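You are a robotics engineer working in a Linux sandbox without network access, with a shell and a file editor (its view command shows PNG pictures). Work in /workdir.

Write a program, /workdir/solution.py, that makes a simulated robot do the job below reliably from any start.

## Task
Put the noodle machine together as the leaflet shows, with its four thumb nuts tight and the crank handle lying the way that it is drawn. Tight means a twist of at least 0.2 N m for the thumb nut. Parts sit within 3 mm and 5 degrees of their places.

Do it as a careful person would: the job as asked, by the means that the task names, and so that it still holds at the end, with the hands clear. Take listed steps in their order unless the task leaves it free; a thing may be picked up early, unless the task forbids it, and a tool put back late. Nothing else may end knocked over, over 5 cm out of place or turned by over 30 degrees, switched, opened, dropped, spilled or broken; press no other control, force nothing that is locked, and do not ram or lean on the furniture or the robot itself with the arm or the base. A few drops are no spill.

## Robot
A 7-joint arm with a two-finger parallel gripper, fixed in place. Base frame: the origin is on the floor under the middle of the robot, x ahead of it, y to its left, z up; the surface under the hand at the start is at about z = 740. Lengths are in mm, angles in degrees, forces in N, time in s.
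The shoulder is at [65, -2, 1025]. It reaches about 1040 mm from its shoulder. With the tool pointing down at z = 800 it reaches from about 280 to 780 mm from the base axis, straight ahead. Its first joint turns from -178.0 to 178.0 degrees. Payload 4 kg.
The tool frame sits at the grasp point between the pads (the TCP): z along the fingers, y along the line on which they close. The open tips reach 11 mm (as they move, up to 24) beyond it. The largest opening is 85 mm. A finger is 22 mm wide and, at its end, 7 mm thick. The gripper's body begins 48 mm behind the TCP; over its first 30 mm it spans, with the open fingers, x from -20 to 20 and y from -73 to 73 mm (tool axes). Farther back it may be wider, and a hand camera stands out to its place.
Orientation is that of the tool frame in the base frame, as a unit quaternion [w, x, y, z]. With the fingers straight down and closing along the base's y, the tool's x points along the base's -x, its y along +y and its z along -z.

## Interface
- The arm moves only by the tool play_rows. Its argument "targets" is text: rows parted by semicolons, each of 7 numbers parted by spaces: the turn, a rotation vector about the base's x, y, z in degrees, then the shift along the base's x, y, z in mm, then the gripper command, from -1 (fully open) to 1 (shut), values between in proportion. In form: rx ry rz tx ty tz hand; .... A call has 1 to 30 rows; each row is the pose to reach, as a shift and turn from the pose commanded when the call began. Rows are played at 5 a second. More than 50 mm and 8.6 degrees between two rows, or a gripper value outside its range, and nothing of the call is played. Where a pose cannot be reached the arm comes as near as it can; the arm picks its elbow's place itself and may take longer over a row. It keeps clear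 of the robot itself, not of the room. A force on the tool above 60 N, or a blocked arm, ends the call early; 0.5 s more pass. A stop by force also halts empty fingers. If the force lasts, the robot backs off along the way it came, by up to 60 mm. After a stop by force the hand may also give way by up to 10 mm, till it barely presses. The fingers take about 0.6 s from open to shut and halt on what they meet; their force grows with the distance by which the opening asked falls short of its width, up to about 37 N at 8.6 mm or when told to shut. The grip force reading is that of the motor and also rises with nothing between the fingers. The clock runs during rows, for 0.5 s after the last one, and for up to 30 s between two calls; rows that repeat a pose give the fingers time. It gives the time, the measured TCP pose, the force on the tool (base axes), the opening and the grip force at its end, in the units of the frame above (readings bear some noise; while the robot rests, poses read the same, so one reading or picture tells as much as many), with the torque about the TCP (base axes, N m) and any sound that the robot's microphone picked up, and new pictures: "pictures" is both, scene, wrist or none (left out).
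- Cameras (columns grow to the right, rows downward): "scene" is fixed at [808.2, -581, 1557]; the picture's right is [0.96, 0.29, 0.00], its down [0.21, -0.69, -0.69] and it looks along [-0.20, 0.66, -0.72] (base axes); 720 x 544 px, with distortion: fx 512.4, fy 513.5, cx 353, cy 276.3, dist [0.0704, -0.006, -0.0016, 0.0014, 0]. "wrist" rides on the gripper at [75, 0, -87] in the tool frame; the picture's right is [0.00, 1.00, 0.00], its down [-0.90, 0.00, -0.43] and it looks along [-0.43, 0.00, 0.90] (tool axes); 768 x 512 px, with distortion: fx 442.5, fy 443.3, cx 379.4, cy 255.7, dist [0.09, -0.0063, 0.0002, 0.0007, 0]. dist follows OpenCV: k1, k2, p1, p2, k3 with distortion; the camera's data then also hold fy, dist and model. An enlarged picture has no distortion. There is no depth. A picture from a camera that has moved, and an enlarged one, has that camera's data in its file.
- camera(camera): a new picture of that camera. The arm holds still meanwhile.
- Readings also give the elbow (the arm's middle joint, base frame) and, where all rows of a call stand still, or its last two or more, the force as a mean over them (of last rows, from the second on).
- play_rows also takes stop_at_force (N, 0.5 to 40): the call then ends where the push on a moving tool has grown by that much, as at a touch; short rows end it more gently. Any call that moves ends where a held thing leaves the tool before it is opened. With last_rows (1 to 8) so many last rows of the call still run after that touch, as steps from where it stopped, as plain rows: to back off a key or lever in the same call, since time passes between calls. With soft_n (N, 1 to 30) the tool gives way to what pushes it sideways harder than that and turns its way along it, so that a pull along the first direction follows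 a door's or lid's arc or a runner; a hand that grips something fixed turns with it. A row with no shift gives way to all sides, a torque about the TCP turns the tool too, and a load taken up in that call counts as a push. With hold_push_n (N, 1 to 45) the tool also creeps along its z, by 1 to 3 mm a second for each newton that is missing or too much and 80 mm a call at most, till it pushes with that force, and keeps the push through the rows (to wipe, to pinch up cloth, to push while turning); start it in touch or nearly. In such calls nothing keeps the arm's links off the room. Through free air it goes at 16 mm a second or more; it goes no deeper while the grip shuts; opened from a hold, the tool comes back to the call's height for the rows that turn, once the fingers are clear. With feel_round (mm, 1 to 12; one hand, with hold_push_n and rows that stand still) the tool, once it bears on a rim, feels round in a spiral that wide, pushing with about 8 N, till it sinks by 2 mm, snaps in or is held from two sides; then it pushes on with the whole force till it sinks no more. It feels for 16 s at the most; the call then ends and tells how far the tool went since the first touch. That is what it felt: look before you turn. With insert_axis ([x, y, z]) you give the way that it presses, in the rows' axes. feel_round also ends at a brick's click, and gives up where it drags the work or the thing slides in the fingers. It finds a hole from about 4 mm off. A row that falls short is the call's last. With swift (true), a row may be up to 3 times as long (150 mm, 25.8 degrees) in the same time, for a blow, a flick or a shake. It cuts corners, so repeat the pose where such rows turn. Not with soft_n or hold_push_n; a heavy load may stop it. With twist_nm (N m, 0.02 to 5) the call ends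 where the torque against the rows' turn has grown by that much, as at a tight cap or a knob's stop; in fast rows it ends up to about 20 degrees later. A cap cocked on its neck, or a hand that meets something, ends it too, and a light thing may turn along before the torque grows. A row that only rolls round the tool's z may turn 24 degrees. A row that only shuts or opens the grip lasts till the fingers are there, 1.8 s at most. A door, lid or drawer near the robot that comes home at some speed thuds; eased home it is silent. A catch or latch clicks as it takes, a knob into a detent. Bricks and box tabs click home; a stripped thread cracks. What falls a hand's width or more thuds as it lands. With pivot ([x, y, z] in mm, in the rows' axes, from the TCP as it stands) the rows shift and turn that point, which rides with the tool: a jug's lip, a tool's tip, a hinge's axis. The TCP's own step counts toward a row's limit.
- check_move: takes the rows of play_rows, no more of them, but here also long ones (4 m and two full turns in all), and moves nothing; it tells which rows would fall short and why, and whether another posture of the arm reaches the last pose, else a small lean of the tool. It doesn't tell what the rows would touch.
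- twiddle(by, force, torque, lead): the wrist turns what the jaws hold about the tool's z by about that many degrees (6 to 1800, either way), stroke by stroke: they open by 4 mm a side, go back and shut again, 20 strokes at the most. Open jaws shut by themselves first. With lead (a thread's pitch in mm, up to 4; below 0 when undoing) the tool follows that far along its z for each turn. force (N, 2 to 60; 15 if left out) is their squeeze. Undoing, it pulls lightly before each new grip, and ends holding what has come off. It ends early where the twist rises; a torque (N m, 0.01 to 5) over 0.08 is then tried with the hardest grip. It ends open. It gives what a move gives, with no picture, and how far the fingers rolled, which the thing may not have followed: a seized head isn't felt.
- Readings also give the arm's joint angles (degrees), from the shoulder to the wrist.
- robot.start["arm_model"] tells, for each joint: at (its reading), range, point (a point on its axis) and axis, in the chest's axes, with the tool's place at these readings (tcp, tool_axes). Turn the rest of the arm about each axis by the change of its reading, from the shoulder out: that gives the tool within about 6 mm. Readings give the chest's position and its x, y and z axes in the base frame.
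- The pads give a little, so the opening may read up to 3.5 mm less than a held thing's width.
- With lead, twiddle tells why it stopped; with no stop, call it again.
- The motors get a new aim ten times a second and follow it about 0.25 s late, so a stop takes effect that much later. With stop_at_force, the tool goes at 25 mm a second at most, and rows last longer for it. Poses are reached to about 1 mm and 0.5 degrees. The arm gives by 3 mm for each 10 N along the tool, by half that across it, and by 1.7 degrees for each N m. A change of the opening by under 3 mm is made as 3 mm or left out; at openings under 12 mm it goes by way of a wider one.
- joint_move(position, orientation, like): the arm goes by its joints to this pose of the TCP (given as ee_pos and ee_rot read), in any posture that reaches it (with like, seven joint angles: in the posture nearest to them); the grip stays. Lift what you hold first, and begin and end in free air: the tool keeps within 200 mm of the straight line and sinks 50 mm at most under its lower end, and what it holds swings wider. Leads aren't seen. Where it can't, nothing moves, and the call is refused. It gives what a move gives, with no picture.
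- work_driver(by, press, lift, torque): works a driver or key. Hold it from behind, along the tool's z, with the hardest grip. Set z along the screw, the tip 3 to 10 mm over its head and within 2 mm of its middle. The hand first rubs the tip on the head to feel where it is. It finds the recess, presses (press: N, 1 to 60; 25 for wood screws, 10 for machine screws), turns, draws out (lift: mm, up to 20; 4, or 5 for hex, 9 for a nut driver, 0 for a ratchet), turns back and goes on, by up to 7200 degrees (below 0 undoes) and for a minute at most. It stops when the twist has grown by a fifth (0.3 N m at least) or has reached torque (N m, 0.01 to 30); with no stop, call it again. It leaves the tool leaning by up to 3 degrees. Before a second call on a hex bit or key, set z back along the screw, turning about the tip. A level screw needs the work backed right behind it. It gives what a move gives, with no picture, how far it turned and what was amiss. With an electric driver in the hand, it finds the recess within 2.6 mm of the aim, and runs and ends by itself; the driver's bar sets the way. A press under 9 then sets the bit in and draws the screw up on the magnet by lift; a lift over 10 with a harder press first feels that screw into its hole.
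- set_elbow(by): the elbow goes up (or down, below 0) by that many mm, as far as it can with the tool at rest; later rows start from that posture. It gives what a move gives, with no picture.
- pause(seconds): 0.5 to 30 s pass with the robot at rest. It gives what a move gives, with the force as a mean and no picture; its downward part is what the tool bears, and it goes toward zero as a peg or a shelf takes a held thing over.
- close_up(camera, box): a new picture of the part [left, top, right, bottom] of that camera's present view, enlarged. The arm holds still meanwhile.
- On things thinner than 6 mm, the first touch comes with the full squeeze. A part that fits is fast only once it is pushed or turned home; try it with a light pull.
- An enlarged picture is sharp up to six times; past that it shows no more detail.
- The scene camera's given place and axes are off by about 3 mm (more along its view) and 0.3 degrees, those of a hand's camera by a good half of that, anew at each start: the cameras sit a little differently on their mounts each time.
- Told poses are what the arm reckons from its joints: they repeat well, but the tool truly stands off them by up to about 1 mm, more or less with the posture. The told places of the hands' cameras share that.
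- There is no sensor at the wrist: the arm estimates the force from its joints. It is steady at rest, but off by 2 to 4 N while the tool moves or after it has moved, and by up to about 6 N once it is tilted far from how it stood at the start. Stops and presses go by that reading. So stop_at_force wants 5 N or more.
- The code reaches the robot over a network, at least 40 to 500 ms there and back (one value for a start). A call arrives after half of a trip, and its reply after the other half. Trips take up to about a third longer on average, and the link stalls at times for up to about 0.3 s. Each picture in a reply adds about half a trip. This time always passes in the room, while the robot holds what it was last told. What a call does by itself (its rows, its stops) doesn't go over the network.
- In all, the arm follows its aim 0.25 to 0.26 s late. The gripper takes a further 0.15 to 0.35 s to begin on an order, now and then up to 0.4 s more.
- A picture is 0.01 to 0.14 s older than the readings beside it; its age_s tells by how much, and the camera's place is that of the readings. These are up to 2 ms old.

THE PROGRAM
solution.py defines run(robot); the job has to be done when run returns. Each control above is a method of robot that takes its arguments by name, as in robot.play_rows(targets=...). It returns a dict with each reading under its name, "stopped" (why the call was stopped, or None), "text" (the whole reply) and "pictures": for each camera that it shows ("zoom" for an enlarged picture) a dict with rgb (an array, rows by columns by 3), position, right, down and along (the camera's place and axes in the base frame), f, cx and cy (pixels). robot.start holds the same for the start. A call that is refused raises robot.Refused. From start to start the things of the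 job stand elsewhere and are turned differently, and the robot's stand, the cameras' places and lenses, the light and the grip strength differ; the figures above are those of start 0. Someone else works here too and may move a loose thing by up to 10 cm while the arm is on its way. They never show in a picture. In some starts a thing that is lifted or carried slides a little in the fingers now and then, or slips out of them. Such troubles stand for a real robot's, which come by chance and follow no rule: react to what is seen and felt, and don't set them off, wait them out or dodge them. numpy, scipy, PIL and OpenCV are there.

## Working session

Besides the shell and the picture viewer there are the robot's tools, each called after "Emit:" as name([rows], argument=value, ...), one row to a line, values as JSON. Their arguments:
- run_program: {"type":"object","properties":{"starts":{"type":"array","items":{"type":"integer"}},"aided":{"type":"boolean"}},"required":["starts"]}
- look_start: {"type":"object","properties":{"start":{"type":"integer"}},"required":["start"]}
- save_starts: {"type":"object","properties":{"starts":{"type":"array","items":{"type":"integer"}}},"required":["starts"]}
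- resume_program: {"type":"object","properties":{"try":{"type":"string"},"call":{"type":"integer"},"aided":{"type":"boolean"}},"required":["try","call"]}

Start 0 reads:
time: 0.0
ee_pos: [248.2, 387.1, 1051.4]
ee_rot: [0.0, 0.0, 1.0, 0.0]
force: [0.0, 0.0, 0.0]
wrist_torque: [0.0, 0.0, 0.0]
grip_width: 85.1
gripper_force: 0.1
joint angles: [63.0, 17.0, -1.2, 85.1, 0.3, 77.8, 115.8]
elbow: [120.9, 107.0, 1427.1]
chest position: [0.1, -0.0, 1025.1]
chest axes: [[1.0, 0.0002, 0.0], [-0.0002, 1.0, 0.0], [0.0, 0.0, 1.0]]
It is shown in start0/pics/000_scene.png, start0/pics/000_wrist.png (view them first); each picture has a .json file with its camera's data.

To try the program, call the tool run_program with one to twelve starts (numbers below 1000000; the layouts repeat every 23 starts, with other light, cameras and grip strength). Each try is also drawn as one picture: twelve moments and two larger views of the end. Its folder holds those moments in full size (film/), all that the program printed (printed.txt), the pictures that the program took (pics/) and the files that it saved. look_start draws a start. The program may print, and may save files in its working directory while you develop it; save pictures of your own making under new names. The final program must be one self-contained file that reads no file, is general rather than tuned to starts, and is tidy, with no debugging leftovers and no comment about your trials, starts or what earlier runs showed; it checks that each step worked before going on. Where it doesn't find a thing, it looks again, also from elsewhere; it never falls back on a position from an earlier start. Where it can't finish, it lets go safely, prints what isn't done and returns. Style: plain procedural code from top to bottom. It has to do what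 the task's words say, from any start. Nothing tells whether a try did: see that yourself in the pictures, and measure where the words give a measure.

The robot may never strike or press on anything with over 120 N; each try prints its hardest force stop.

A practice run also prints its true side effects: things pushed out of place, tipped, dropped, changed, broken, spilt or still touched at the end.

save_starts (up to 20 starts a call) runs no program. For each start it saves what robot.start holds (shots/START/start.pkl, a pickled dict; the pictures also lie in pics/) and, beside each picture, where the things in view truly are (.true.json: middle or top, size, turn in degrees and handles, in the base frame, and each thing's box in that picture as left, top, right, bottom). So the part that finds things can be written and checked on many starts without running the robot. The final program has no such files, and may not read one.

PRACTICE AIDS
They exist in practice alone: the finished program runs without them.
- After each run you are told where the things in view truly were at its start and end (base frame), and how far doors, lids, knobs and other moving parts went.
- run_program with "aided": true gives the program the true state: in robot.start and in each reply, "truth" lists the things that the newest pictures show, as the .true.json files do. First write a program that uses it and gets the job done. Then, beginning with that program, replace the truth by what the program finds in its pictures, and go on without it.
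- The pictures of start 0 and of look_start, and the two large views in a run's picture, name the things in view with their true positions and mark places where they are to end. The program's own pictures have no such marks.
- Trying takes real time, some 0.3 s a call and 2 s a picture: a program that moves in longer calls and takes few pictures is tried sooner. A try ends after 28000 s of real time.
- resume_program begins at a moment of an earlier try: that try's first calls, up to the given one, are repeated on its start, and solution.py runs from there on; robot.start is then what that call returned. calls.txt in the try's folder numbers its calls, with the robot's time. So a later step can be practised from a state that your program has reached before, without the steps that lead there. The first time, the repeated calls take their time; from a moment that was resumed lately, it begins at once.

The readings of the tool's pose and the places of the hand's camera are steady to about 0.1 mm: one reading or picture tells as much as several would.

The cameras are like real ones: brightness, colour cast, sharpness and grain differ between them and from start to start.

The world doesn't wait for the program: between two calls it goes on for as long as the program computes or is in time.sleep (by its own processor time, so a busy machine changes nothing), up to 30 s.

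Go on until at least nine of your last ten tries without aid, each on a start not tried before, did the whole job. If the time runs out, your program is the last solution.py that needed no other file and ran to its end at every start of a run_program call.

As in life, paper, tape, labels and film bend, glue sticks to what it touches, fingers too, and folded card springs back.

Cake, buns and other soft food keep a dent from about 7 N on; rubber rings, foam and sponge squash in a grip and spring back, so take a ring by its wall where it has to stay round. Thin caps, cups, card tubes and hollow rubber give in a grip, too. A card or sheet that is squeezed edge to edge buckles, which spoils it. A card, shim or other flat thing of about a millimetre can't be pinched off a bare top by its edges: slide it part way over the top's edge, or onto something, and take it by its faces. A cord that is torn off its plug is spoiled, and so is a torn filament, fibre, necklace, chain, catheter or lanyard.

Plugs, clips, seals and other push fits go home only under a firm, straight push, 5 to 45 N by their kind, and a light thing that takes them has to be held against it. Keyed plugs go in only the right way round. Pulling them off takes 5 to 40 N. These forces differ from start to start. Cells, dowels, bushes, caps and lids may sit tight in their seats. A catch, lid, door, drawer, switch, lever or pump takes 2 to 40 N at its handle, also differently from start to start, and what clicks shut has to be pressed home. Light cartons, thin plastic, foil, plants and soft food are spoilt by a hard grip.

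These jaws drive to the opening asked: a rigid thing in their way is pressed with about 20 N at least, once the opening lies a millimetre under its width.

```bash
cd /workdir; ls -laR . | head -50; cat start0/pics/*.json
```

```text
.:
total 16
drwxr-xr-x  4 agent agent 4096 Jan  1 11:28 .
drwxr-xr-x 22 root  root  4096 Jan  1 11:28 ..
drwxr-xr-x  2 agent agent 4096 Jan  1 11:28 pics
drwxr-xr-x  3 agent agent 4096 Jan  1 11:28 start0

./pics:
total 8
drwxr-xr-x 2 agent agent 4096 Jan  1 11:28 .
drwxr-xr-x 4 agent agent 4096 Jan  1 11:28 ..

./start0:
total 12
drwxr-xr-x 3 agent agent 4096 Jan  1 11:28 .
drwxr-xr-x 4 agent agent 4096 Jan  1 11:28 ..
drwxr-xr-x 2 agent agent 4096 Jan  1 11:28 pics

./start0/pics:
total 1116
drwxr-xr-x 2 agent agent   4096 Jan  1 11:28 .
drwxr-xr-x 3 agent agent   4096 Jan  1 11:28 ..
-rw-r--r-- 1 agent agent    274 Jan  1  1970 000_scene.json
-rw-r--r-- 1 agent agent 661258 Jan  1  1970 000_scene.png
-rw-r--r-- 1 agent agent    270 Jan  1  1970 000_wrist.json
-rw-r--r-- 1 agent agent 461492 Jan  1  1970 000_wrist.png
{"position": [808.2, -581.0, 1557.0], "right": [0.9573, 0.2893, 0.0], "down": [0.2094, -0.6929, -0.6899], "along": [-0.1996, 0.6604, -0.7239], "f": 512.4, "cx": 353.0, "cy": 276.3, "fy": 513.5, "dist": [0.0704, -0.006, -0.0016, 0.0014, 0], "model": "radial", "age_s": 0.037}{"position": [173.1, 387.2, 1138.5], "right": [-0.001, 1.0, -0.0011], "down": [0.9031, 0.0014, 0.4294], "along": [0.4294, -0.0007, -0.9031], "f": 442.5, "cx": 379.4, "cy": 255.7, "fy": 443.3, "dist": [0.09, -0.0063, 0.0002, 0.0007, 0], "model": "radial", "age_s": 0.017}
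```

View /workdir/start0/pics/000_scene.png

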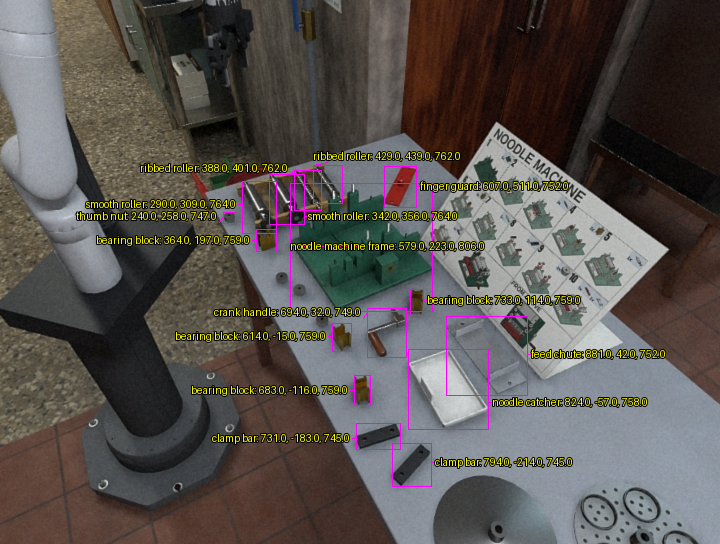

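View /workdir/start0/pics/000_wrist.png

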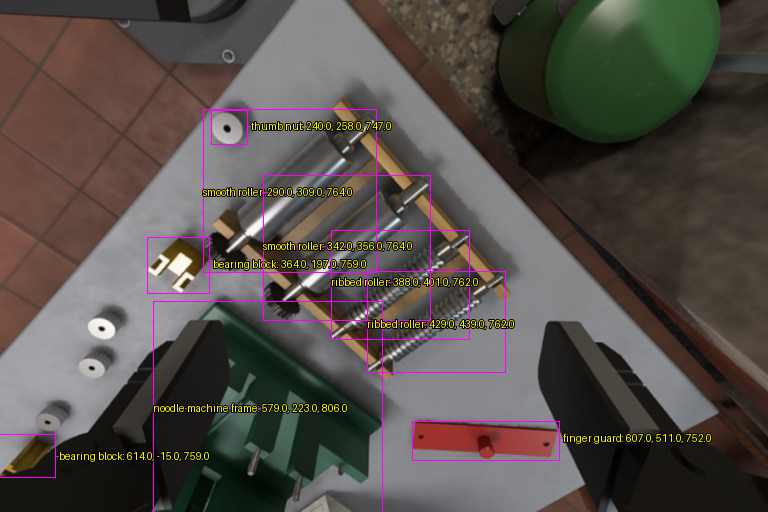

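Emit:
save_starts(starts=[0,1,2,3,4,5,6,7,8,9,10,11])

```text
shots/0: start.pkl, pics/000_scene.true.json, pics/000_wrist.true.json
shots/1: start.pkl, pics/000_scene.true.json, pics/000_wrist.true.json
shots/2: start.pkl, pics/000_scene.true.json, pics/000_wrist.true.json
shots/3: start.pkl, pics/000_scene.true.json, pics/000_wrist.true.json
shots/4: start.pkl, pics/000_scene.true.json, pics/000_wrist.true.json
shots/5: start.pkl, pics/000_scene.true.json, pics/000_wrist.true.json
shots/6: start.pkl, pics/000_scene.true.json, pics/000_wrist.true.json
shots/7: start.pkl, pics/000_scene.true.json, pics/000_wrist.true.json
shots/8: start.pkl, pics/000_scene.true.json, pics/000_wrist.true.json
shots/9: start.pkl, pics/000_scene.true.json, pics/000_wrist.true.json
shots/10: start.pkl, pics/000_scene.true.json, pics/000_wrist.true.json
shots/11: start.pkl, pics/000_scene.true.json, pics/000_wrist.true.json
```

```bash
cd /workdir; nproc; free -g; python3 -c "import cv2, scipy, numpy, PIL; print(cv2.__version__, scipy.__version__, numpy.__version__, PIL.__version__)"; python3 --version; pip list 2>/dev/null
```

```text
2
               total        used        free      shared  buff/cache   available
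Mem:               3           0           3           0           0           3
Swap:              0           0           0
4.12.0 1.16.1 2.3.5 12.3.0
Python 3.13.15
```

```bash
cd /workdir; ls shots/0 shots/0/pics; cat shots/0/pics/000_scene.true.json; echo; python3 -c "
import pickle
s=pickle.load(open('shots/0/start.pkl','rb'))
for k,v in s.items():
    if k=='pictures':
        for c,p in v.items(): print(c,{kk:(vv if kk!='rgb' else vv.shape) for kk,vv in p.items()})
    else: print(k,v)
"
```

```text
shots/0:
pics
start.pkl

shots/0/pics:
000_scene.json
000_scene.png
000_scene.true.json
000_wrist.json
000_wrist.png
000_wrist.true.json
{"time_s": 0.0, "things": [{"name": "noodle machine frame", "centre": [579.0, 223.0, 806.0], "size": [235.0, 238.0, 133.0], "yaw": -44.0, "tilt": 0, "foot_top_z": [740.0, 873.0], "box": [290, 183, 432, 311]}, {"name": "bearing block", "centre": [364.0, 197.0, 759.0], "size": [22.0, 34.0, 39.0], "yaw": -43.0, "tilt": 0, "foot_top_z": [740.0, 779.0], "box": [256, 229, 276, 251]}, {"name": "bearing block", "centre": [614.0, -15.0, 759.0], "size": [22.0, 34.0, 39.0], "yaw": -134.0, "tilt": 0, "foot_top_z": [740.0, 779.0], "box": [332, 323, 351, 351]}, {"name": "bearing block", "centre": [733.0, 114.0, 759.0], "size": [22.0, 34.0, 39.0], "yaw": 13.0, "tilt": 0, "foot_top_z": [740.0, 779.0], "box": [410, 289, 423, 315]}, {"name": "bearing block", "centre": [683.0, -116.0, 759.0], "size": [22.0, 34.0, 39.0], "yaw": -151.0, "tilt": 0, "foot_top_z": [740.0, 779.0], "box": [354, 375, 370, 405]}, {"name": "smooth roller", "centre": [290.0, 309.0, 764.0], "size": [38.0, 38.0, 188.0], "yaw": 43.0, "tilt": 90, "foot_top_z": [745.0, 783.0], "box": [242, 181, 276, 233]}, {"name": "ribbed roller", "centre": [388.0, 401.0, 762.0], "size": [24.0, 24.0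, 172.0], "yaw": -138.0, "tilt": 90, "foot_top_z": [750.0, 774.0], "box": [294, 170, 321, 210]}, {"name": "clamp bar", "centre": [731.0, -183.0, 745.0], "size": [20.0, 72.0, 10.0], "yaw": -54.0, "tilt": 0, "foot_top_z": [740.0, 750.0], "box": [356, 423, 400, 449]}, {"name": "smooth roller", "centre": [342.0, 356.0, 764.0], "size": [38.0, 38.0, 188.0], "yaw": 43.0, "tilt": 90, "foot_top_z": [745.0, 783.0], "box": [269, 174, 304, 224]}, {"name": "ribbed roller", "centre": [429.0, 439.0, 762.0], "size": [24.0, 24.0, 172.0], "yaw": -138.0, "tilt": 90, "foot_top_z": [750.0, 774.0], "box": [313, 165, 342, 203]}, {"name": "clamp bar", "centre": [794.0, -214.0, 745.0], "size": [20.0, 72.0, 10.0], "yaw": -28.0, "tilt": 0, "foot_top_z": [740.0, 750.0], "box": [392, 443, 431, 486]}, {"name": "noodle catcher", "centre": [824.0, -57.0, 758.0], "size": [134.0, 86.0, 36.0], "yaw": -51.0, "tilt": 0, "foot_top_z": [740.0, 776.0], "box": [408, 349, 488, 429]}, {"name": "finger guard", "centre": [607.0, 511.0, 752.0], "size": [168.0, 42.0, 24.0], "yaw": 87.0, "tilt": 0, "foot_top_z": [740.0, 764.0], "box": [384, 166, 416, 207]}, {"name": "feed chute", "centre": [881.0, 42.0, 752.0], "size": [168.0, 64.0, 24.0], "yaw": -48.0, "tilt": 0, "foot_top_z": [740.0, 764.0], "box": [446, 316, 527, 395]}, {"name": "crank handle", "centre": [694.0, 32.0, 749.0], "size": [94.0, 83.0, 18.0], "yaw": -50.0, "tilt": 0, "foot_top_z": [740.0, 758.0], "box": [367, 308, 406, 357]}, {"name": "thumb nut", "centre": [240.0, 258.0, 747.0], "size": [26.0, 26.0, 15.0], "yaw": -57.0, "tilt": 0, "foot_top_z": [740.0, 755.0], "box": [223, 212, 235, 223]}]}
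stopped None
text time: 0.0
ee_pos: [248.2, 387.1, 1051.4]
ee_rot: [0.0, 0.0, 1.0, 0.0]
force: [0.0, 0.0, 0.0]
wrist_torque: [0.0, 0.0, 0.0]
grip_width: 85.1
gripper_force: 0.1
joint angles: [63.0, 17.0, -1.2, 85.1, 0.3, 77.8, 115.8]
elbow: [120.9, 107.0, 1427.1]
chest position: [0.1, -0.0, 1025.1]
chest axes: [[1.0, 0.0002, 0.0], [-0.0002, 1.0, 0.0], [0.0, 0.0, 1.0]]
time 0.0
ee_pos [248.2, 387.1, 1051.4]
ee_rot [0.0, 0.0, 1.0, 0.0]
force [0.0, 0.0, 0.0]
wrist_torque [0.0, 0.0, 0.0]
grip_width 85.1
gripper_force 0.1
joint angles [63.0, 17.0, -1.2, 85.1, 0.3, 77.8, 115.8]
elbow [120.9, 107.0, 1427.1]
chest position [0.1, -0.0, 1025.1]
chest axes [[1.0, 0.0002, 0.0], [-0.0002, 1.0, 0.0], [0.0, 0.0, 1.0]]
scene {'position': array([ 808.2, -581. , 1557. ]), 'right': array([0.9573, 0.2893, 0.    ]), 'down': array([ 0.2094, -0.6929, -0.6899]), 'along': array([-0.1996,  0.6604, -0.7239]), 'f': 512.4, 'cx': 353.0, 'cy': 276.3, 'fy': 513.5, 'dist': array([ 0.0704, -0.006 , -0.0016,  0.0014,  0.    ]), 'model': 'radial', 'age_s': 0.037, 'rgb': (544, 720, 3)}
wrist {'position': array([ 173.1,  387.2, 1138.5]), 'right': array([-0.001 ,  1.    , -0.0011]), 'down': array([0.9031, 0.0014, 0.4294]), 'along': array([ 4.294e-01, -7.000e-04, -9.031e-01]), 'f': 442.5, 'cx': 379.4, 'cy': 255.7, 'fy': 443.3, 'dist': array([ 0.09  , -0.0063,  0.0002,  0.0007,  0.    ]), 'model': 'radial', 'age_s': 0.017, 'rgb': (512, 768, 3)}
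arm_model {'at': [63.03, 17.04, -1.17, 85.14, 0.33, 77.8, 115.79], 'range': [[-175.0, 175.0], [-126.0, 126.0], [-175.0, 175.0], [2.0, 145.0], [-175.0, 175.0], [-117.0, 117.0], [-175.0, 175.0]], 'point': [[60.0, 0.0, -128.4], [64.8, -2.4, 0.0], [98.4, 49.6, 201.1], [120.7, 107.4, 402.3], [203.5, 293.6, 358.4], [248.4, 386.9, 336.0], [248.2, 387.1, 168.6]], 'axis': [[0.0, 0.0, 1.0], [-0.8913, 0.4535, 0.0], [-0.1329, -0.2612, -0.9561], [-0.9, 0.4359, 0.006], [-0.425, -0.8803, 0.211], [-0.9005, 0.4349, 0.0003], [0.0002, -0.0004, 1.0]], 'slides': [False, False, False, False, False, False, False], 'tcp': [248.1, 387.1, 26.5], 'tool_axes': [[-1.0, -0.0003, 0.0002], [-0.0003, 1.0, 0.0004], [-0.0002, 0.0004, -1.0]]}
```

```bash
cd /workdir; python3 -c "
from PIL import Image
ims=[Image.open(f'shots/{i}/pics/000_scene.png') for i in range(12)]
print([im.size for im in ims])
for k in range(2):
    W=Image.new('RGB',(720*3,544*2))
    for j in range(6):
        W.paste(ims[k*6+j].resize((720,544)),((j%3)*720,(j//3)*544))
    W.save(f'/tmp/m{k}.png')
"
```

```text
[(720, 544), (720, 544), (720, 544), (720, 544), (720, 544), (720, 544), (720, 544), (720, 544), (720, 544), (720, 544), (720, 544), (720, 544)]
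```

View /tmp/m0.png

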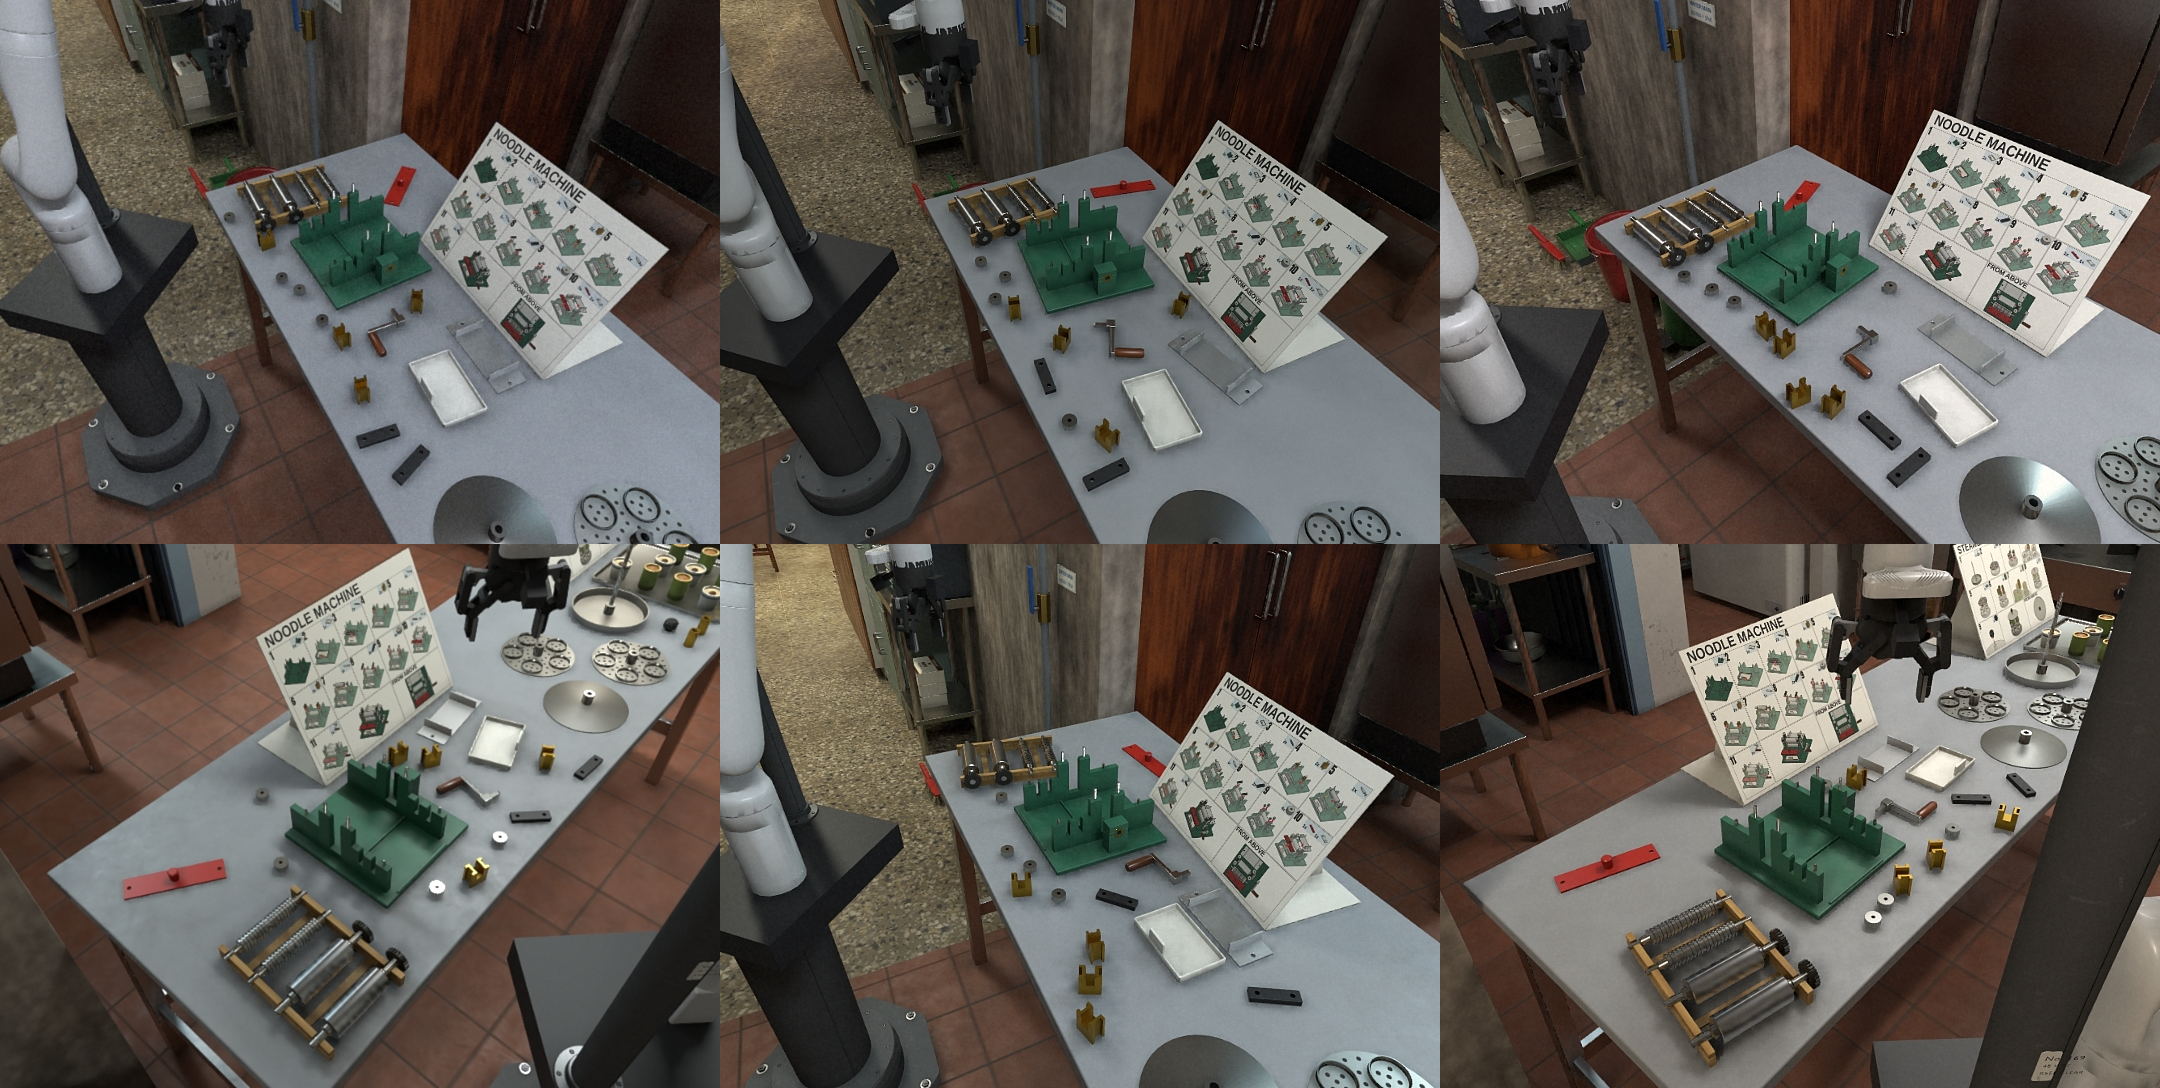

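View /tmp/m1.png

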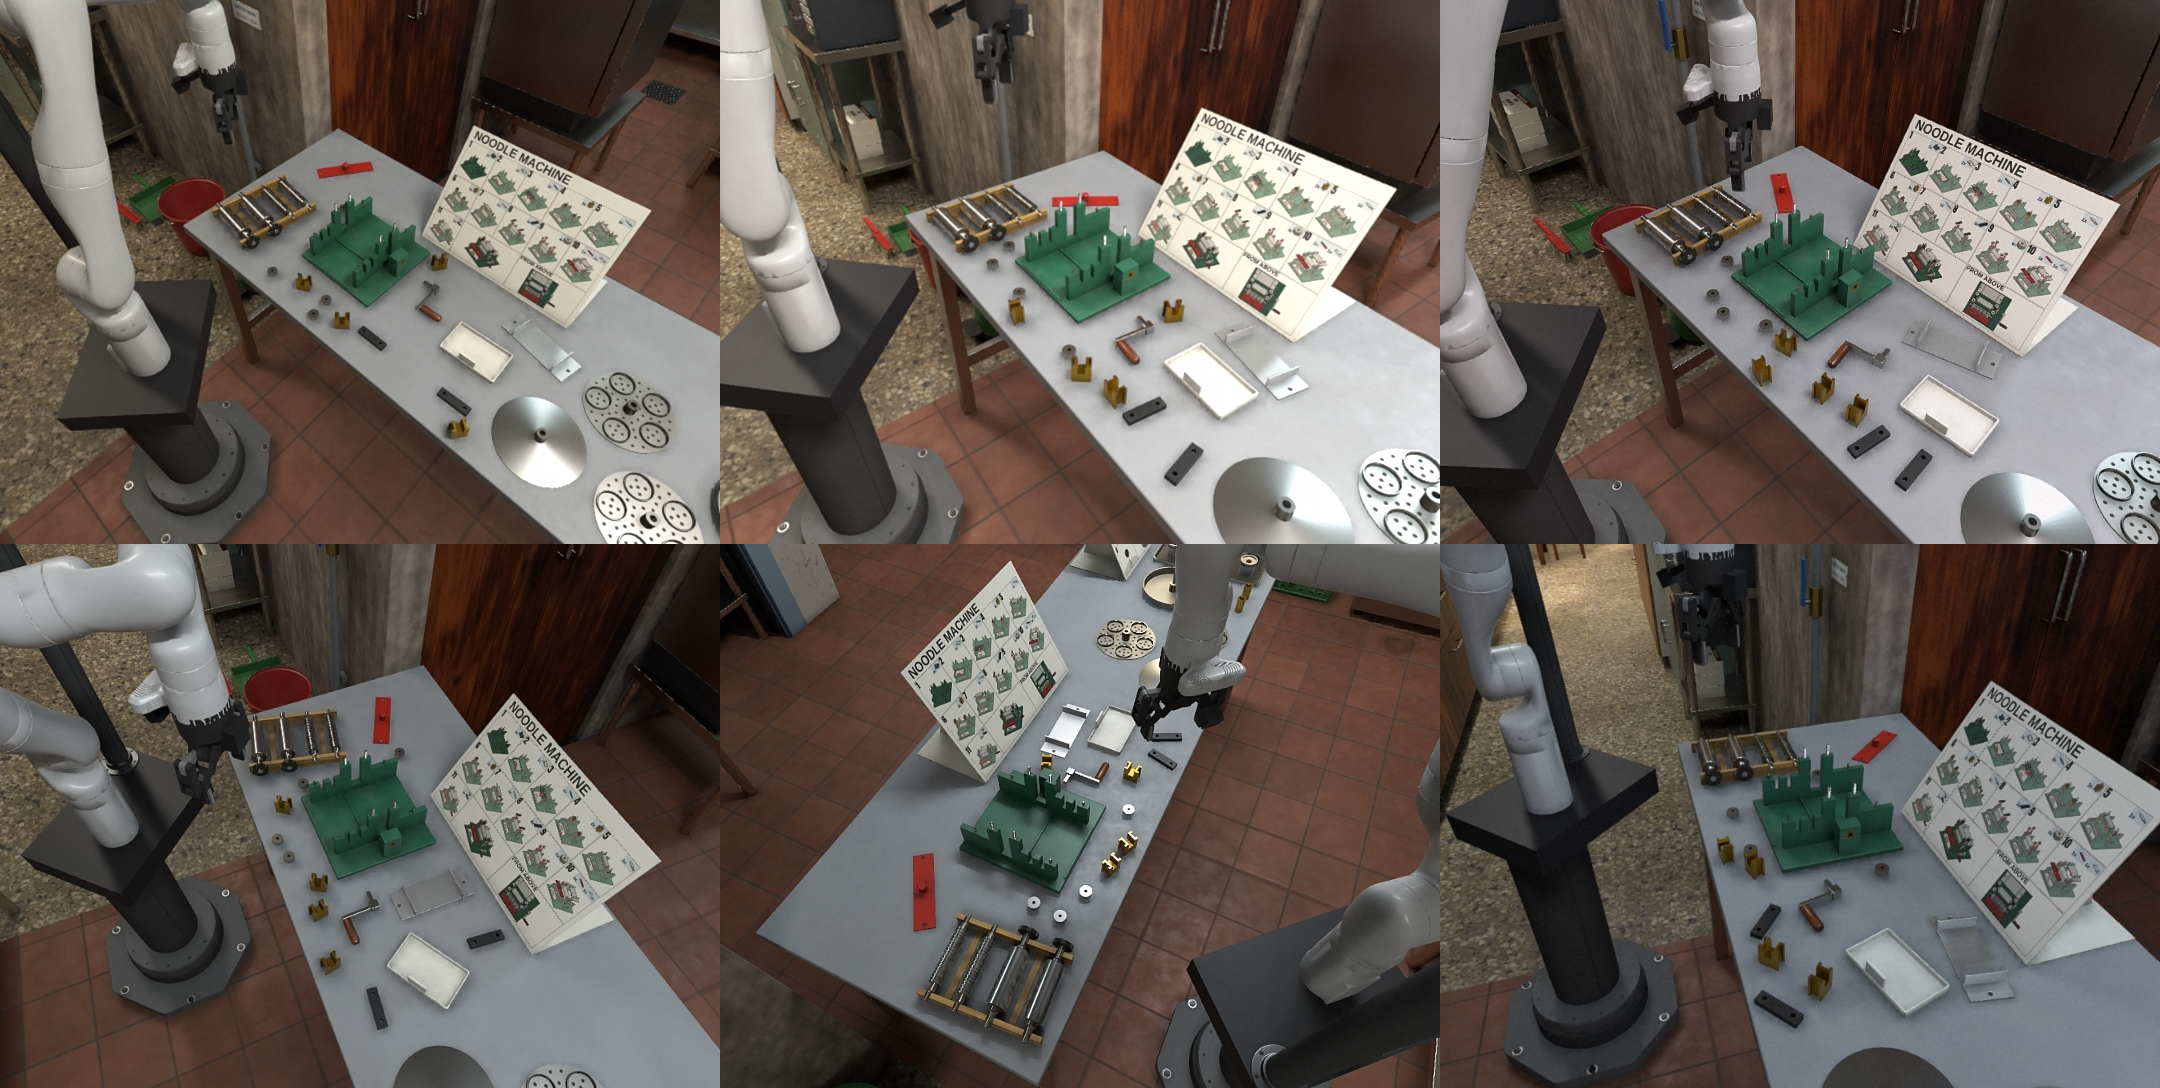

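Emit:
save_starts(starts=[12,13,14,15,16,17,18,19,20,21,22])

```text
shots/12: start.pkl, pics/000_scene.true.json, pics/000_wrist.true.json
shots/13: start.pkl, pics/000_scene.true.json, pics/000_wrist.true.json
shots/14: start.pkl, pics/000_scene.true.json, pics/000_wrist.true.json
shots/15: start.pkl, pics/000_scene.true.json, pics/000_wrist.true.json
shots/16: start.pkl, pics/000_scene.true.json, pics/000_wrist.true.json
shots/17: start.pkl, pics/000_scene.true.json, pics/000_wrist.true.json
shots/18: start.pkl, pics/000_scene.true.json, pics/000_wrist.true.json
shots/19: start.pkl, pics/000_scene.true.json, pics/000_wrist.true.json
shots/20: start.pkl, pics/000_scene.true.json, pics/000_wrist.true.json
shots/21: start.pkl, pics/000_scene.true.json, pics/000_wrist.true.json
shots/22: start.pkl, pics/000_scene.true.json, pics/000_wrist.true.json
```

```bash
cd /workdir; python3 -c "
import json,pickle,numpy as np
for i in range(12):
    s=pickle.load(open(f'shots/{i}/start.pkl','rb'))
    t=json.load(open(f'shots/{i}/pics/000_scene.true.json'))['things']
    print('START',i,s['ee_pos'],s['ee_rot'],s['chest position'],s['pictures']['scene']['position'], s['joint angles'])
    print('   ','; '.join(f\"{x['name'][:9]} {x['centre'][0]:.0f},{x['centre'][1]:.0f},{x['centre'][2]:.0f} y{x['yaw']:.0f}\" for x in t))
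"
```

```text
START 0 [248.2, 387.1, 1051.4] [0.0, 0.0, 1.0, 0.0] [0.1, -0.0, 1025.1] [ 808.2 -581.  1557. ] [63.0, 17.0, -1.2, 85.1, 0.3, 77.8, 115.8]
    noodle ma 579,223,806 y-44; bearing b 364,197,759 y-43; bearing b 614,-15,759 y-134; bearing b 733,114,759 y13; bearing b 683,-116,759 y-151; smooth ro 290,309,764 y43; ribbed ro 388,401,762 y-138; clamp bar 731,-183,745 y-54; smooth ro 342,356,764 y43; ribbed ro 429,439,762 y-138; clamp bar 794,-214,745 y-28; noodle ca 824,-57,758 y-51; finger gu 607,511,752 y87; feed chut 881,42,752 y-48; crank han 694,32,749 y-50; thumb nut 240,258,747 y-57
START 1 [341.6, 288.3, 1072.9] [0.0, 0.0, 1.0, 0.0] [-0.1, -0.2, 1024.7] [ 830.5 -524.8 1514.3] [45.8, 12.7, 0.4, 86.9, -0.1, 80.3, 134.6]
    noodle ma 590,299,806 y-53; bearing b 817,228,759 y165; bearing b 620,70,759 y175; bearing b 504,116,759 y-152; bearing b 752,-94,759 y-119; smooth ro 290,354,764 y48; ribbed ro 378,455,762 y-133; clamp bar 613,-8,745 y38; smooth ro 338,405,764 y48; ribbed ro 416,496,762 y-133; clamp bar 766,-148,745 y-46; noodle ca 822,-10,758 y-53; finger gu 601,617,752 y-148; feed chut 897,115,752 y-34; crank han 718,113,749 y16; thumb nut 445,204,747 y-50
START 2 [139.7, 349.2, 1094.7] [0.0, -0.001, 1.0, 0.0] [0.1, -0.1, 1024.7] [ 573.7 -562.5 1498.2] [76.9, 6.3, 0.0, 90.8, 0.0, 82.9, 103.2]
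    noodle ma 523,358,806 y-41; bearing b 513,134,759 y-38; bearing b 477,174,759 y-138; bearing b 599,14,759 y143; bearing b 543,28,759 y121; smooth ro 214,420,764 y46; ribbed ro 305,518,762 y-135; clamp bar 670,-22,745 y43; smooth ro 263,470,764 y46; ribbed ro 345,557,762 y-135; clamp bar 710,-82,745 y-47; noodle ca 779,34,758 y-57; finger gu 511,628,752 y70; feed chut 830,163,752 y-48; crank han 652,137,749 y-48; thumb nut 360,279,747 y157
START 3 [441.1, 235.3, 1115.6] [0.0, 0.001, 1.0, 0.0] [-0.0, -0.1, 1024.7] [-353.   505.7 1631.2] [20.0, 19.7, -17.6, 70.7, 5.8, 90.5, 143.3]
    noodle ma 393,411,806 y-45; bearing b 567,289,759 y-165; bearing b 280,256,759 y29; bearing b 547,65,759 y76; bearing b 580,352,759 y-147; smooth ro 65,470,764 y44; ribbed ro 160,565,762 y-137; clamp bar 410,127,745 y180; smooth ro 116,518,764 y44; ribbed ro 201,603,762 y-137; clamp bar 529,-16,745 y41; noodle ca 613,145,758 y-26; finger gu 315,763,752 y-78; feed chut 703,226,752 y-38; crank han 476,229,749 y118; thumb nut 496,619,747 y110
START 4 [149.3, 434.6, 1053.0] [0.0, 0.0, 1.0, 0.0] [-0.1, -0.2, 1024.9] [ 826.8 -529.7 1427.6] [74.8, 19.0, -4.9, 82.2, 1.7, 78.9, 100.3]
    noodle ma 535,341,806 y-45; bearing b 489,117,759 y117; bearing b 656,27,759 y33; bearing b 692,-101,759 y-120; bearing b 669,-35,759 y108; smooth ro 199,460,764 y34; ribbed ro 309,535,762 y-147; clamp bar 654,153,745 y-94; smooth ro 257,497,764 y34; ribbed ro 356,566,762 y-147; clamp bar 922,42,745 y105; noodle ca 772,96,758 y-45; finger gu 587,642,752 y140; feed chut 834,163,752 y-45; crank han 705,249,749 y-131; thumb nut 479,176,747 y-169
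START 5 [424.0, 189.8, 1094.3] [0.0, 0.0, 1.0, 0.0] [-0.0, 0.3, 1024.9] [-297.6  334.9 1457.4] [2.9, 16.3, -33.4, 81.2, 8.9, 85.1, 144.0]
    noodle ma 535,270,806 y-45; bearing b 496,62,759 y-90; bearing b 590,-88,759 y-26; bearing b 436,129,759 y90; bearing b 733,165,759 y141; smooth ro 205,365,764 y34; ribbed ro 315,442,762 y-147; clamp bar 669,-47,745 y175; smooth ro 263,403,764 y34; ribbed ro 361,473,762 y-147; clamp bar 710,-155,745 y-76; noodle ca 777,-13,758 y-43; finger gu 510,612,752 y-62; feed chut 824,92,752 y-43; crank han 640,85,749 y-45; thumb nut 363,186,747 y143
START 6 [256.9, 381.0, 1061.7] [0.0, -0.001, 1.0, 0.001] [0.3, 0.1, 1024.8] [ 496.9 -565.2 1698.1] [60.3, 16.6, -3.0, 83.9, 0.8, 79.4, 116.8]
    noodle ma 551,278,806 y-46; bearing b 395,183,759 y-107; bearing b 486,68,759 y-94; bearing b 733,235,759 y-80; bearing b 706,-192,759 y99; smooth ro 206,388,764 y37; ribbed ro 312,471,762 y-144; clamp bar 552,28,745 y-136; smooth ro 263,430,764 y37; ribbed ro 357,504,762 y-144; clamp bar 711,-130,745 y-133; noodle ca 778,-16,758 y-43; finger gu 506,625,752 y10; feed chut 923,-3,752 y122; crank han 700,125,749 y-44; thumb nut 498,448,747 y126
START 7 [375.9, 239.8, 1132.4] [0.0, 0.0, 1.0, 0.0] [-0.0, -0.1, 1024.7] [ 648.  -627.  1459.8] [30.9, 11.6, -7.8, 77.7, 1.5, 90.8, 141.4]
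    noodle ma 535,270,806 y-45; bearing b 416,102,759 y31; bearing b 708,154,759 y-72; bearing b 621,-56,759 y41; bearing b 560,-18,759 y97; smooth ro 200,353,764 y47; ribbed ro 290,453,762 y-134; clamp bar 671,-74,745 y-52; smooth ro 249,404,764 y47; ribbed ro 329,493,762 y-134; clamp bar 733,-156,745 y-33; noodle ca 773,9,758 y-47; finger gu 480,546,752 y11; feed chut 860,76,752 y-55; crank han 647,81,749 y-52; thumb nut 344,316,747 y170
START 8 [454.0, 278.9, 1027.6] [0.0, -0.001, 1.0, 0.0] [-0.0, -0.0, 1024.7] [ 598.4 -564.9 1559.5] [28.0, 25.4, -11.3, 77.8, 4.9, 77.3, 140.7]
    noodle ma 575,316,806 y-45; bearing b 501,64,759 y33; bearing b 609,34,759 y-38; bearing b 538,131,759 y-122; bearing b 664,-6,759 y-31; smooth ro 250,416,764 y47; ribbed ro 340,515,762 y-134; clamp bar 683,-52,745 y-52; smooth ro 299,466,764 y47; ribbed ro 379,555,762 y-134; clamp bar 749,-95,745 y141; noodle ca 814,7,758 y-39; finger gu 490,637,752 y-78; feed chut 839,154,752 y154; crank han 673,115,749 y-122; thumb nut 410,206,747 y68
START 9 [429.9, -19.5, 1131.3] [0.001, 0.0, 1.0, 0.001] [0.1, 0.1, 1024.8] [ 796.9 -408.4 1735.3] [118.2, -34.0, 78.9, 84.2, 34.0, 100.9, 145.8]
    noodle ma 570,234,806 y-45; bearing b 538,40,759 y-78; bearing b 563,-17,759 y-37; bearing b 380,193,759 y99; bearing b 629,-107,759 y-35; smooth ro 237,338,764 y33; ribbed ro 349,412,762 y-148; clamp bar 892,58,745 y-51; smooth ro 297,375,764 y33; ribbed ro 396,442,762 y-148; clamp bar 739,-147,745 y-143; noodle ca 804,-45,758 y-14; finger gu 491,554,752 y-72; feed chut 764,114,752 y44; crank han 649,8,749 y-45; thumb nut 573,454,747 y-94
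START 10 [437.9, 183.4, 1081.3] [0.0, 0.0, 1.0, 0.0] [0.1, -0.0, 1024.8] [ -79.4  535.9 1719.7] [-3.4, 19.6, -41.9, 81.4, 13.0, 83.9, 141.8]
    noodle ma 535,411,806 y-45; bearing b 425,239,759 y18; bearing b 684,336,759 y67; bearing b 389,291,759 y24; bearing b 597,157,759 y-46; smooth ro 192,496,764 y51; ribbed ro 274,601,762 y-130; clamp bar 620,68,745 y-61; smooth ro 236,549,764 y51; ribbed ro 310,644,762 y-130; clamp bar 681,30,745 y-19; noodle ca 745,143,758 y135; finger gu 468,666,752 y171; feed chut 786,254,752 y138; crank han 637,256,749 y-45; thumb nut 320,425,747 y-37
START 11 [447.8, 104.4, 1104.4] [0.0, 0.0, 1.0, 0.0] [0.1, 0.2, 1024.9] [1009.3 -661.  1435.6] [-27.3, 22.0, -62.8, 80.6, 19.4, 89.0, 145.8]
    noodle ma 606,199,806 y-45; bearing b 558,14,759 y64; bearing b 490,23,759 y51; bearing b 777,-161,759 y-2; bearing b 690,-149,759 y90; smooth ro 264,281,764 y45; ribbed ro 357,377,762 y-136; clamp bar 742,-219,745 y84; smooth ro 314,330,764 y45; ribbed ro 397,416,762 y-136; clamp bar 640,-84,745 y4; noodle ca 861,-78,758 y-28; finger gu 570,556,752 y86; feed chut 946,9,752 y-52; crank han 705,-7,749 y-33; thumb nut 511,359,747 y-50
```

```bash
mkdir -p /workdir/dev; cd /workdir; cat > dev/lib0.py <<'EOF'
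import numpy as np, cv2, pickle, json
from scipy.spatial.transform import Rotation as Rot

S = {}
def quatR(q):
    return Rot.from_quat([q[1], q[2], q[3], q[0]]).as_matrix()
def Rquat(R):
    q = Rot.from_matrix(R).as_quat()
    return [float(q[3]), float(q[0]), float(q[1]), float(q[2])]
def Rz(a):
    return Rot.from_euler('z', a, degrees=True).as_matrix()
def note(r):
    S['r'] = r
    S['p'] = np.array(r['ee_pos'], float); S['R'] = quatR(r['ee_rot'])
    return r
def init(robot):
    S['robot'] = robot; S['g'] = -1.0
    note(robot.start)
def down(yaw):
    # tool x points along yaw
    x = np.array([np.cos(np.radians(yaw)), np.sin(np.radians(yaw)), 0]); z = np.array([0, 0, -1.0])
    return np.column_stack([x, np.cross(z, x), z])
def move(p, R=None, g=None, step=45, **kw):
    robot = S['robot']
    if R is None: R = S['R']
    if g is not None: S['g'] = g
    p = np.array(p, float)
    while True:
        d = p - S['p']; rv = Rot.from_matrix(R @ S['R'].T).as_rotvec(degrees=True)
        n = int(max(1, np.ceil(np.linalg.norm(d) / step), np.ceil(np.linalg.norm(rv) / 8)))
        m = min(n, 30)
        rows = ';'.join(' '.join('%.3f' % v for v in [*(rv * k / n), *(d * k / n), S['g']]) for k in range(1, m + 1))
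        r = note(robot.play_rows(targets=rows, **kw))
        if m == n or r['stopped']: return r
CAMP = np.array([75, 0, -87.]); CAMR = np.array([[0, 1, 0], [-0.9031, 0, -0.4294], [-0.4294, 0, 0.9031]]).T
def lookpose(cam, target, up=(0, 0, 1)):
    a = np.array(target, float) - cam; a /= np.linalg.norm(a)
    r = np.cross(a, up); r /= np.linalg.norm(r); d = np.cross(a, r)
    R = np.column_stack([r, d, a]) @ CAMR.T
    return np.array(cam) - R @ CAMP, R
EOF
cat dev/lib0.py > solution.py; cat >> solution.py <<'EOF'
def run(robot):
    init(robot)
    for box in ([420,110,680,390],[470,120,560,190],[520,150,610,220],[580,190,670,260],[425,170,515,240],[470,200,560,270],[520,230,610,300],[440,240,530,310],[490,280,580,350],[280,180,440,310]):
        r = robot.close_up(camera='scene', box=box)
        print(r['text'], {k:(v if k!='rgb' else v.shape) for k,v in r['pictures']['zoom'].items()})
    F = np.array([579,223,740.]); ex = Rz(-44)[:,0]; ey = Rz(-44)[:,1]
    p,R = lookpose(F - 20*ey + [0,0,400], F + 260*ey + [0,0,130])
    r = move(p,R,pictures='both'); print(r['text'], p, Rquat(R))
    for b in ([0,0,384,256],[384,0,768,256],[0,256,384,512],[384,256,768,512],[192,128,576,384]):
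        robot.close_up(camera='wrist', box=b)
EOF
```

```text
(no output)
```

Emit:
run_program(starts=[0], aided=true)

```text
start 0: the program ran to its end; ended at 9 s after 16 calls; force stops 0; side effects: none; picture: runs/003_start0/film.png
truly, at the start (base frame, mm): noodle machine frame middle [579.0, 223.0, 806.0], turned -44.0 degrees; bearing block middle [364.0, 197.0, 759.0], turned -43.0 degrees; bearing block middle [614.0, -15.0, 759.0], turned -134.0 degrees; bearing block middle [733.0, 114.0, 759.0], turned 13.0 degrees; bearing block middle [683.0, -116.0, 759.0], turned -151.0 degrees; smooth roller middle [290.0, 309.0, 764.0], turned 43.0 degrees; ribbed roller middle [388.0, 401.0, 762.0], turned -138.0 degrees; clamp bar middle [731.0, -183.0, 745.0], turned -54.0 degrees; smooth roller middle [342.0, 356.0, 764.0], turned 43.0 degrees; ribbed roller middle [429.0, 439.0, 762.0], turned -138.0 degrees; clamp bar middle [794.0, -214.0, 745.0], turned -28.0 degrees; noodle catcher middle [824.0, -57.0, 758.0], turned -51.0 degrees; finger guard middle [607.0, 511.0, 752.0], turned 87.0 degrees; feed chute middle [881.0, 42.0, 752.0], turned -48.0 degrees; crank handle middle [694.0, 32.0, 749.0], turned -50.0 degrees; thumb nut middle [240.0, 258.0, 747.0], turned -57.0 degrees
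truly, at the end (base frame, mm): noodle machine frame middle [579.0, 223.0, 806.0], turned -44.0 degrees; bearing block middle [364.0, 197.0, 759.0], turned -43.0 degrees; bearing block middle [614.0, -15.0, 759.0], turned -134.0 degrees; bearing block middle [733.0, 114.0, 759.0], turned 13.0 degrees; bearing block middle [683.0, -116.0, 759.0], turned -151.0 degrees; smooth roller middle [290.0, 309.0, 764.0], turned 43.0 degrees; ribbed roller middle [388.0, 401.0, 762.0], turned -138.0 degrees; clamp bar middle [731.0, -183.0, 745.0], turned -54.0 degrees; smooth roller middle [342.0, 356.0, 764.0], turned 43.0 degrees; ribbed roller middle [429.0, 439.0, 762.0], turned -138.0 degrees; clamp bar middle [794.0, -214.0, 745.0], turned -28.0 degrees; noodle catcher middle [824.0, -57.0, 758.0], turned -51.0 degrees; finger guard middle [607.0, 511.0, 752.0], turned 87.0 degrees; feed chute middle [881.0, 42.0, 752.0], turned -48.0 degrees; crank handle middle [694.0, 32.0, 749.0], turned -50.0 degrees; thumb nut middle [240.0, 258.0, 747.0], turned -57.0 degrees
-0.6929, -0.6899]), 'along': array([-0.1996,  0.6604, -0.7239]), 'f': 4056.9, 'cx': -1745.1, 'cy': 669.4, 'age_s': 0.014, 'rgb': (546, 720, 3)}
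7.85 times; it has an f, cx and cy of its own {'position': array([ 808.2, -581. , 1557. ]), 'right': array([0.9573, 0.2893, 0.    ]), 'down': array([ 0.2094, -0.6929, -0.6899]), 'along': array([-0.1996,  0.6604, -0.7239]), 'f': 4024.4, 'cx': -551.8, 'cy': 828.0, 'age_s': 0.017, 'rgb': (546, 720, 3)}
7.85 times; it has an f, cx and cy of its own {'position': array([ 808.2, -581. , 1557. ]), 'right': array([0.9573, 0.2893, 0.    ]), 'down': array([ 0.2094, -0.6929, -0.6899]), 'along': array([-0.1996,  0.6604, -0.7239]), 'f': 4024.4, 'cx': -899.1, 'cy': 593.9, 'age_s': 0.019, 'rgb': (546, 720, 3)}
7.90 times; it has an f, cx and cy of its own {'position': array([ 808.2, -581. , 1557. ]), 'right': array([0.9573, 0.2893, 0.    ]), 'down': array([ 0.2094, -0.6929, -0.6899]), 'along': array([-0.1996,  0.6604, -0.7239]), 'f': 4047.6, 'cx': -1290.1, 'cy': 360.6, 'age_s': 0.029, 'rgb': (546, 720, 3)}
7.85 times; it has an f, cx and cy of its own {'position': array([ 808.2, -581. , 1557. ]), 'right': array([0.9573, 0.2893, 0.    ]), 'down': array([ 0.2094, -0.6929, -0.6899]), 'along': array([-0.1996,  0.6604, -0.7239]), 'f': 4019.8, 'cx': -667.9, 'cy': 283.1, 'age_s': 0.014, 'rgb': (546, 720, 3)}
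7.87 times; it has an f, cx and cy of its own {'position': array([ 808.2, -581. , 1557. ]), 'right': array([0.9573, 0.2893, 0.    ]), 'down': array([ 0.2094, -0.6929, -0.6899]), 'along': array([-0.1996,  0.6604, -0.7239]), 'f': 4033.6, 'cx': -1055.8, 'cy': -29.6, 'age_s': 0.04, 'rgb': (546, 720, 3)}
4.22 times; it has an f, cx and cy of its own {'position': array([ 808.2, -581. , 1557. ]), 'right': array([0.9573, 0.2893, 0.    ]), 'down': array([ 0.2094, -0.6929, -0.6899]), 'along': array([-0.1996,  0.6604, -0.7239]), 'f': 2163.4, 'cx': 330.7, 'cy': 404.3, 'age_s': 0.033, 'rgb': (546, 720, 3)}
time: 7.2
ee_pos: [605.9, 250.6, 1040.2]
ee_rot: [-0.229, 0.747, 0.315, 0.538]
force: [-3.0, 3.1, -1.7]
wrist_torque: [0.05, -0.16, -0.63]
grip_width: 85.1
gripper_force: 0.1
joint angles: [15.2, 25.2, 11.5, 123.5, -125.9, 53.3, 149.9]
elbow: [236.1, 41.8, 1405.0]
joints allow a turn about the tool's z of: [360.0, -30.0]
chest position: [0.1, -0.0, 1025.1]
chest axes: [[1.0, 0.0, 0.0], [0.0, 1.0, 0.0], [0.0, 0.0, 1.0]] [ 605.85297527  250.80706991 1041.24228589] [-0.22820557326264326, 0.7471916645107148, 0.3171640444665344, 0.5376186396649636]
```

```bash
cd /workdir; ls -R runs/003_start0; cat runs/003_start0/calls.txt
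```

```text
runs/003_start0:
calls.txt
film
film.png
pics
printed.txt
solution.py

runs/003_start0/film:
00_0s.png
01_0s.png
02_0s.png
03_7s.png
04_7s.png
05_7s.png
06_7s.png
07_7s.png
08_7s.png
09_9s.png
10_9s.png
11_9s.png

runs/003_start0/pics:
000_scene.json
000_scene.png
000_wrist.json
000_wrist.png
001_zoom.json
001_zoom.png
002_zoom.json
002_zoom.png
003_zoom.json
003_zoom.png
004_zoom.json
004_zoom.png
005_zoom.json
005_zoom.png
006_zoom.json
006_zoom.png
007_zoom.json
007_zoom.png
008_zoom.json
008_zoom.png
009_zoom.json
009_zoom.png
010_zoom.json
010_zoom.png
011_scene.json
011_scene.png
011_wrist.json
011_wrist.png
012_zoom.json
012_zoom.png
013_zoom.json
013_zoom.png
014_zoom.json
014_zoom.png
015_zoom.json
015_zoom.png
016_zoom.json
016_zoom.png
1 0.1 s close_up
2 0.4 s close_up
3 0.7 s close_up
4 1.0 s close_up
5 1.2 s close_up
6 1.5 s close_up
7 1.8 s close_up
8 2.1 s close_up
9 2.4 s close_up
10 2.7 s close_up
11 7.2 s play_rows
12 7.5 s close_up
13 7.8 s close_up
14 8.2 s close_up
15 8.4 s close_up
16 8.7 s close_up
```

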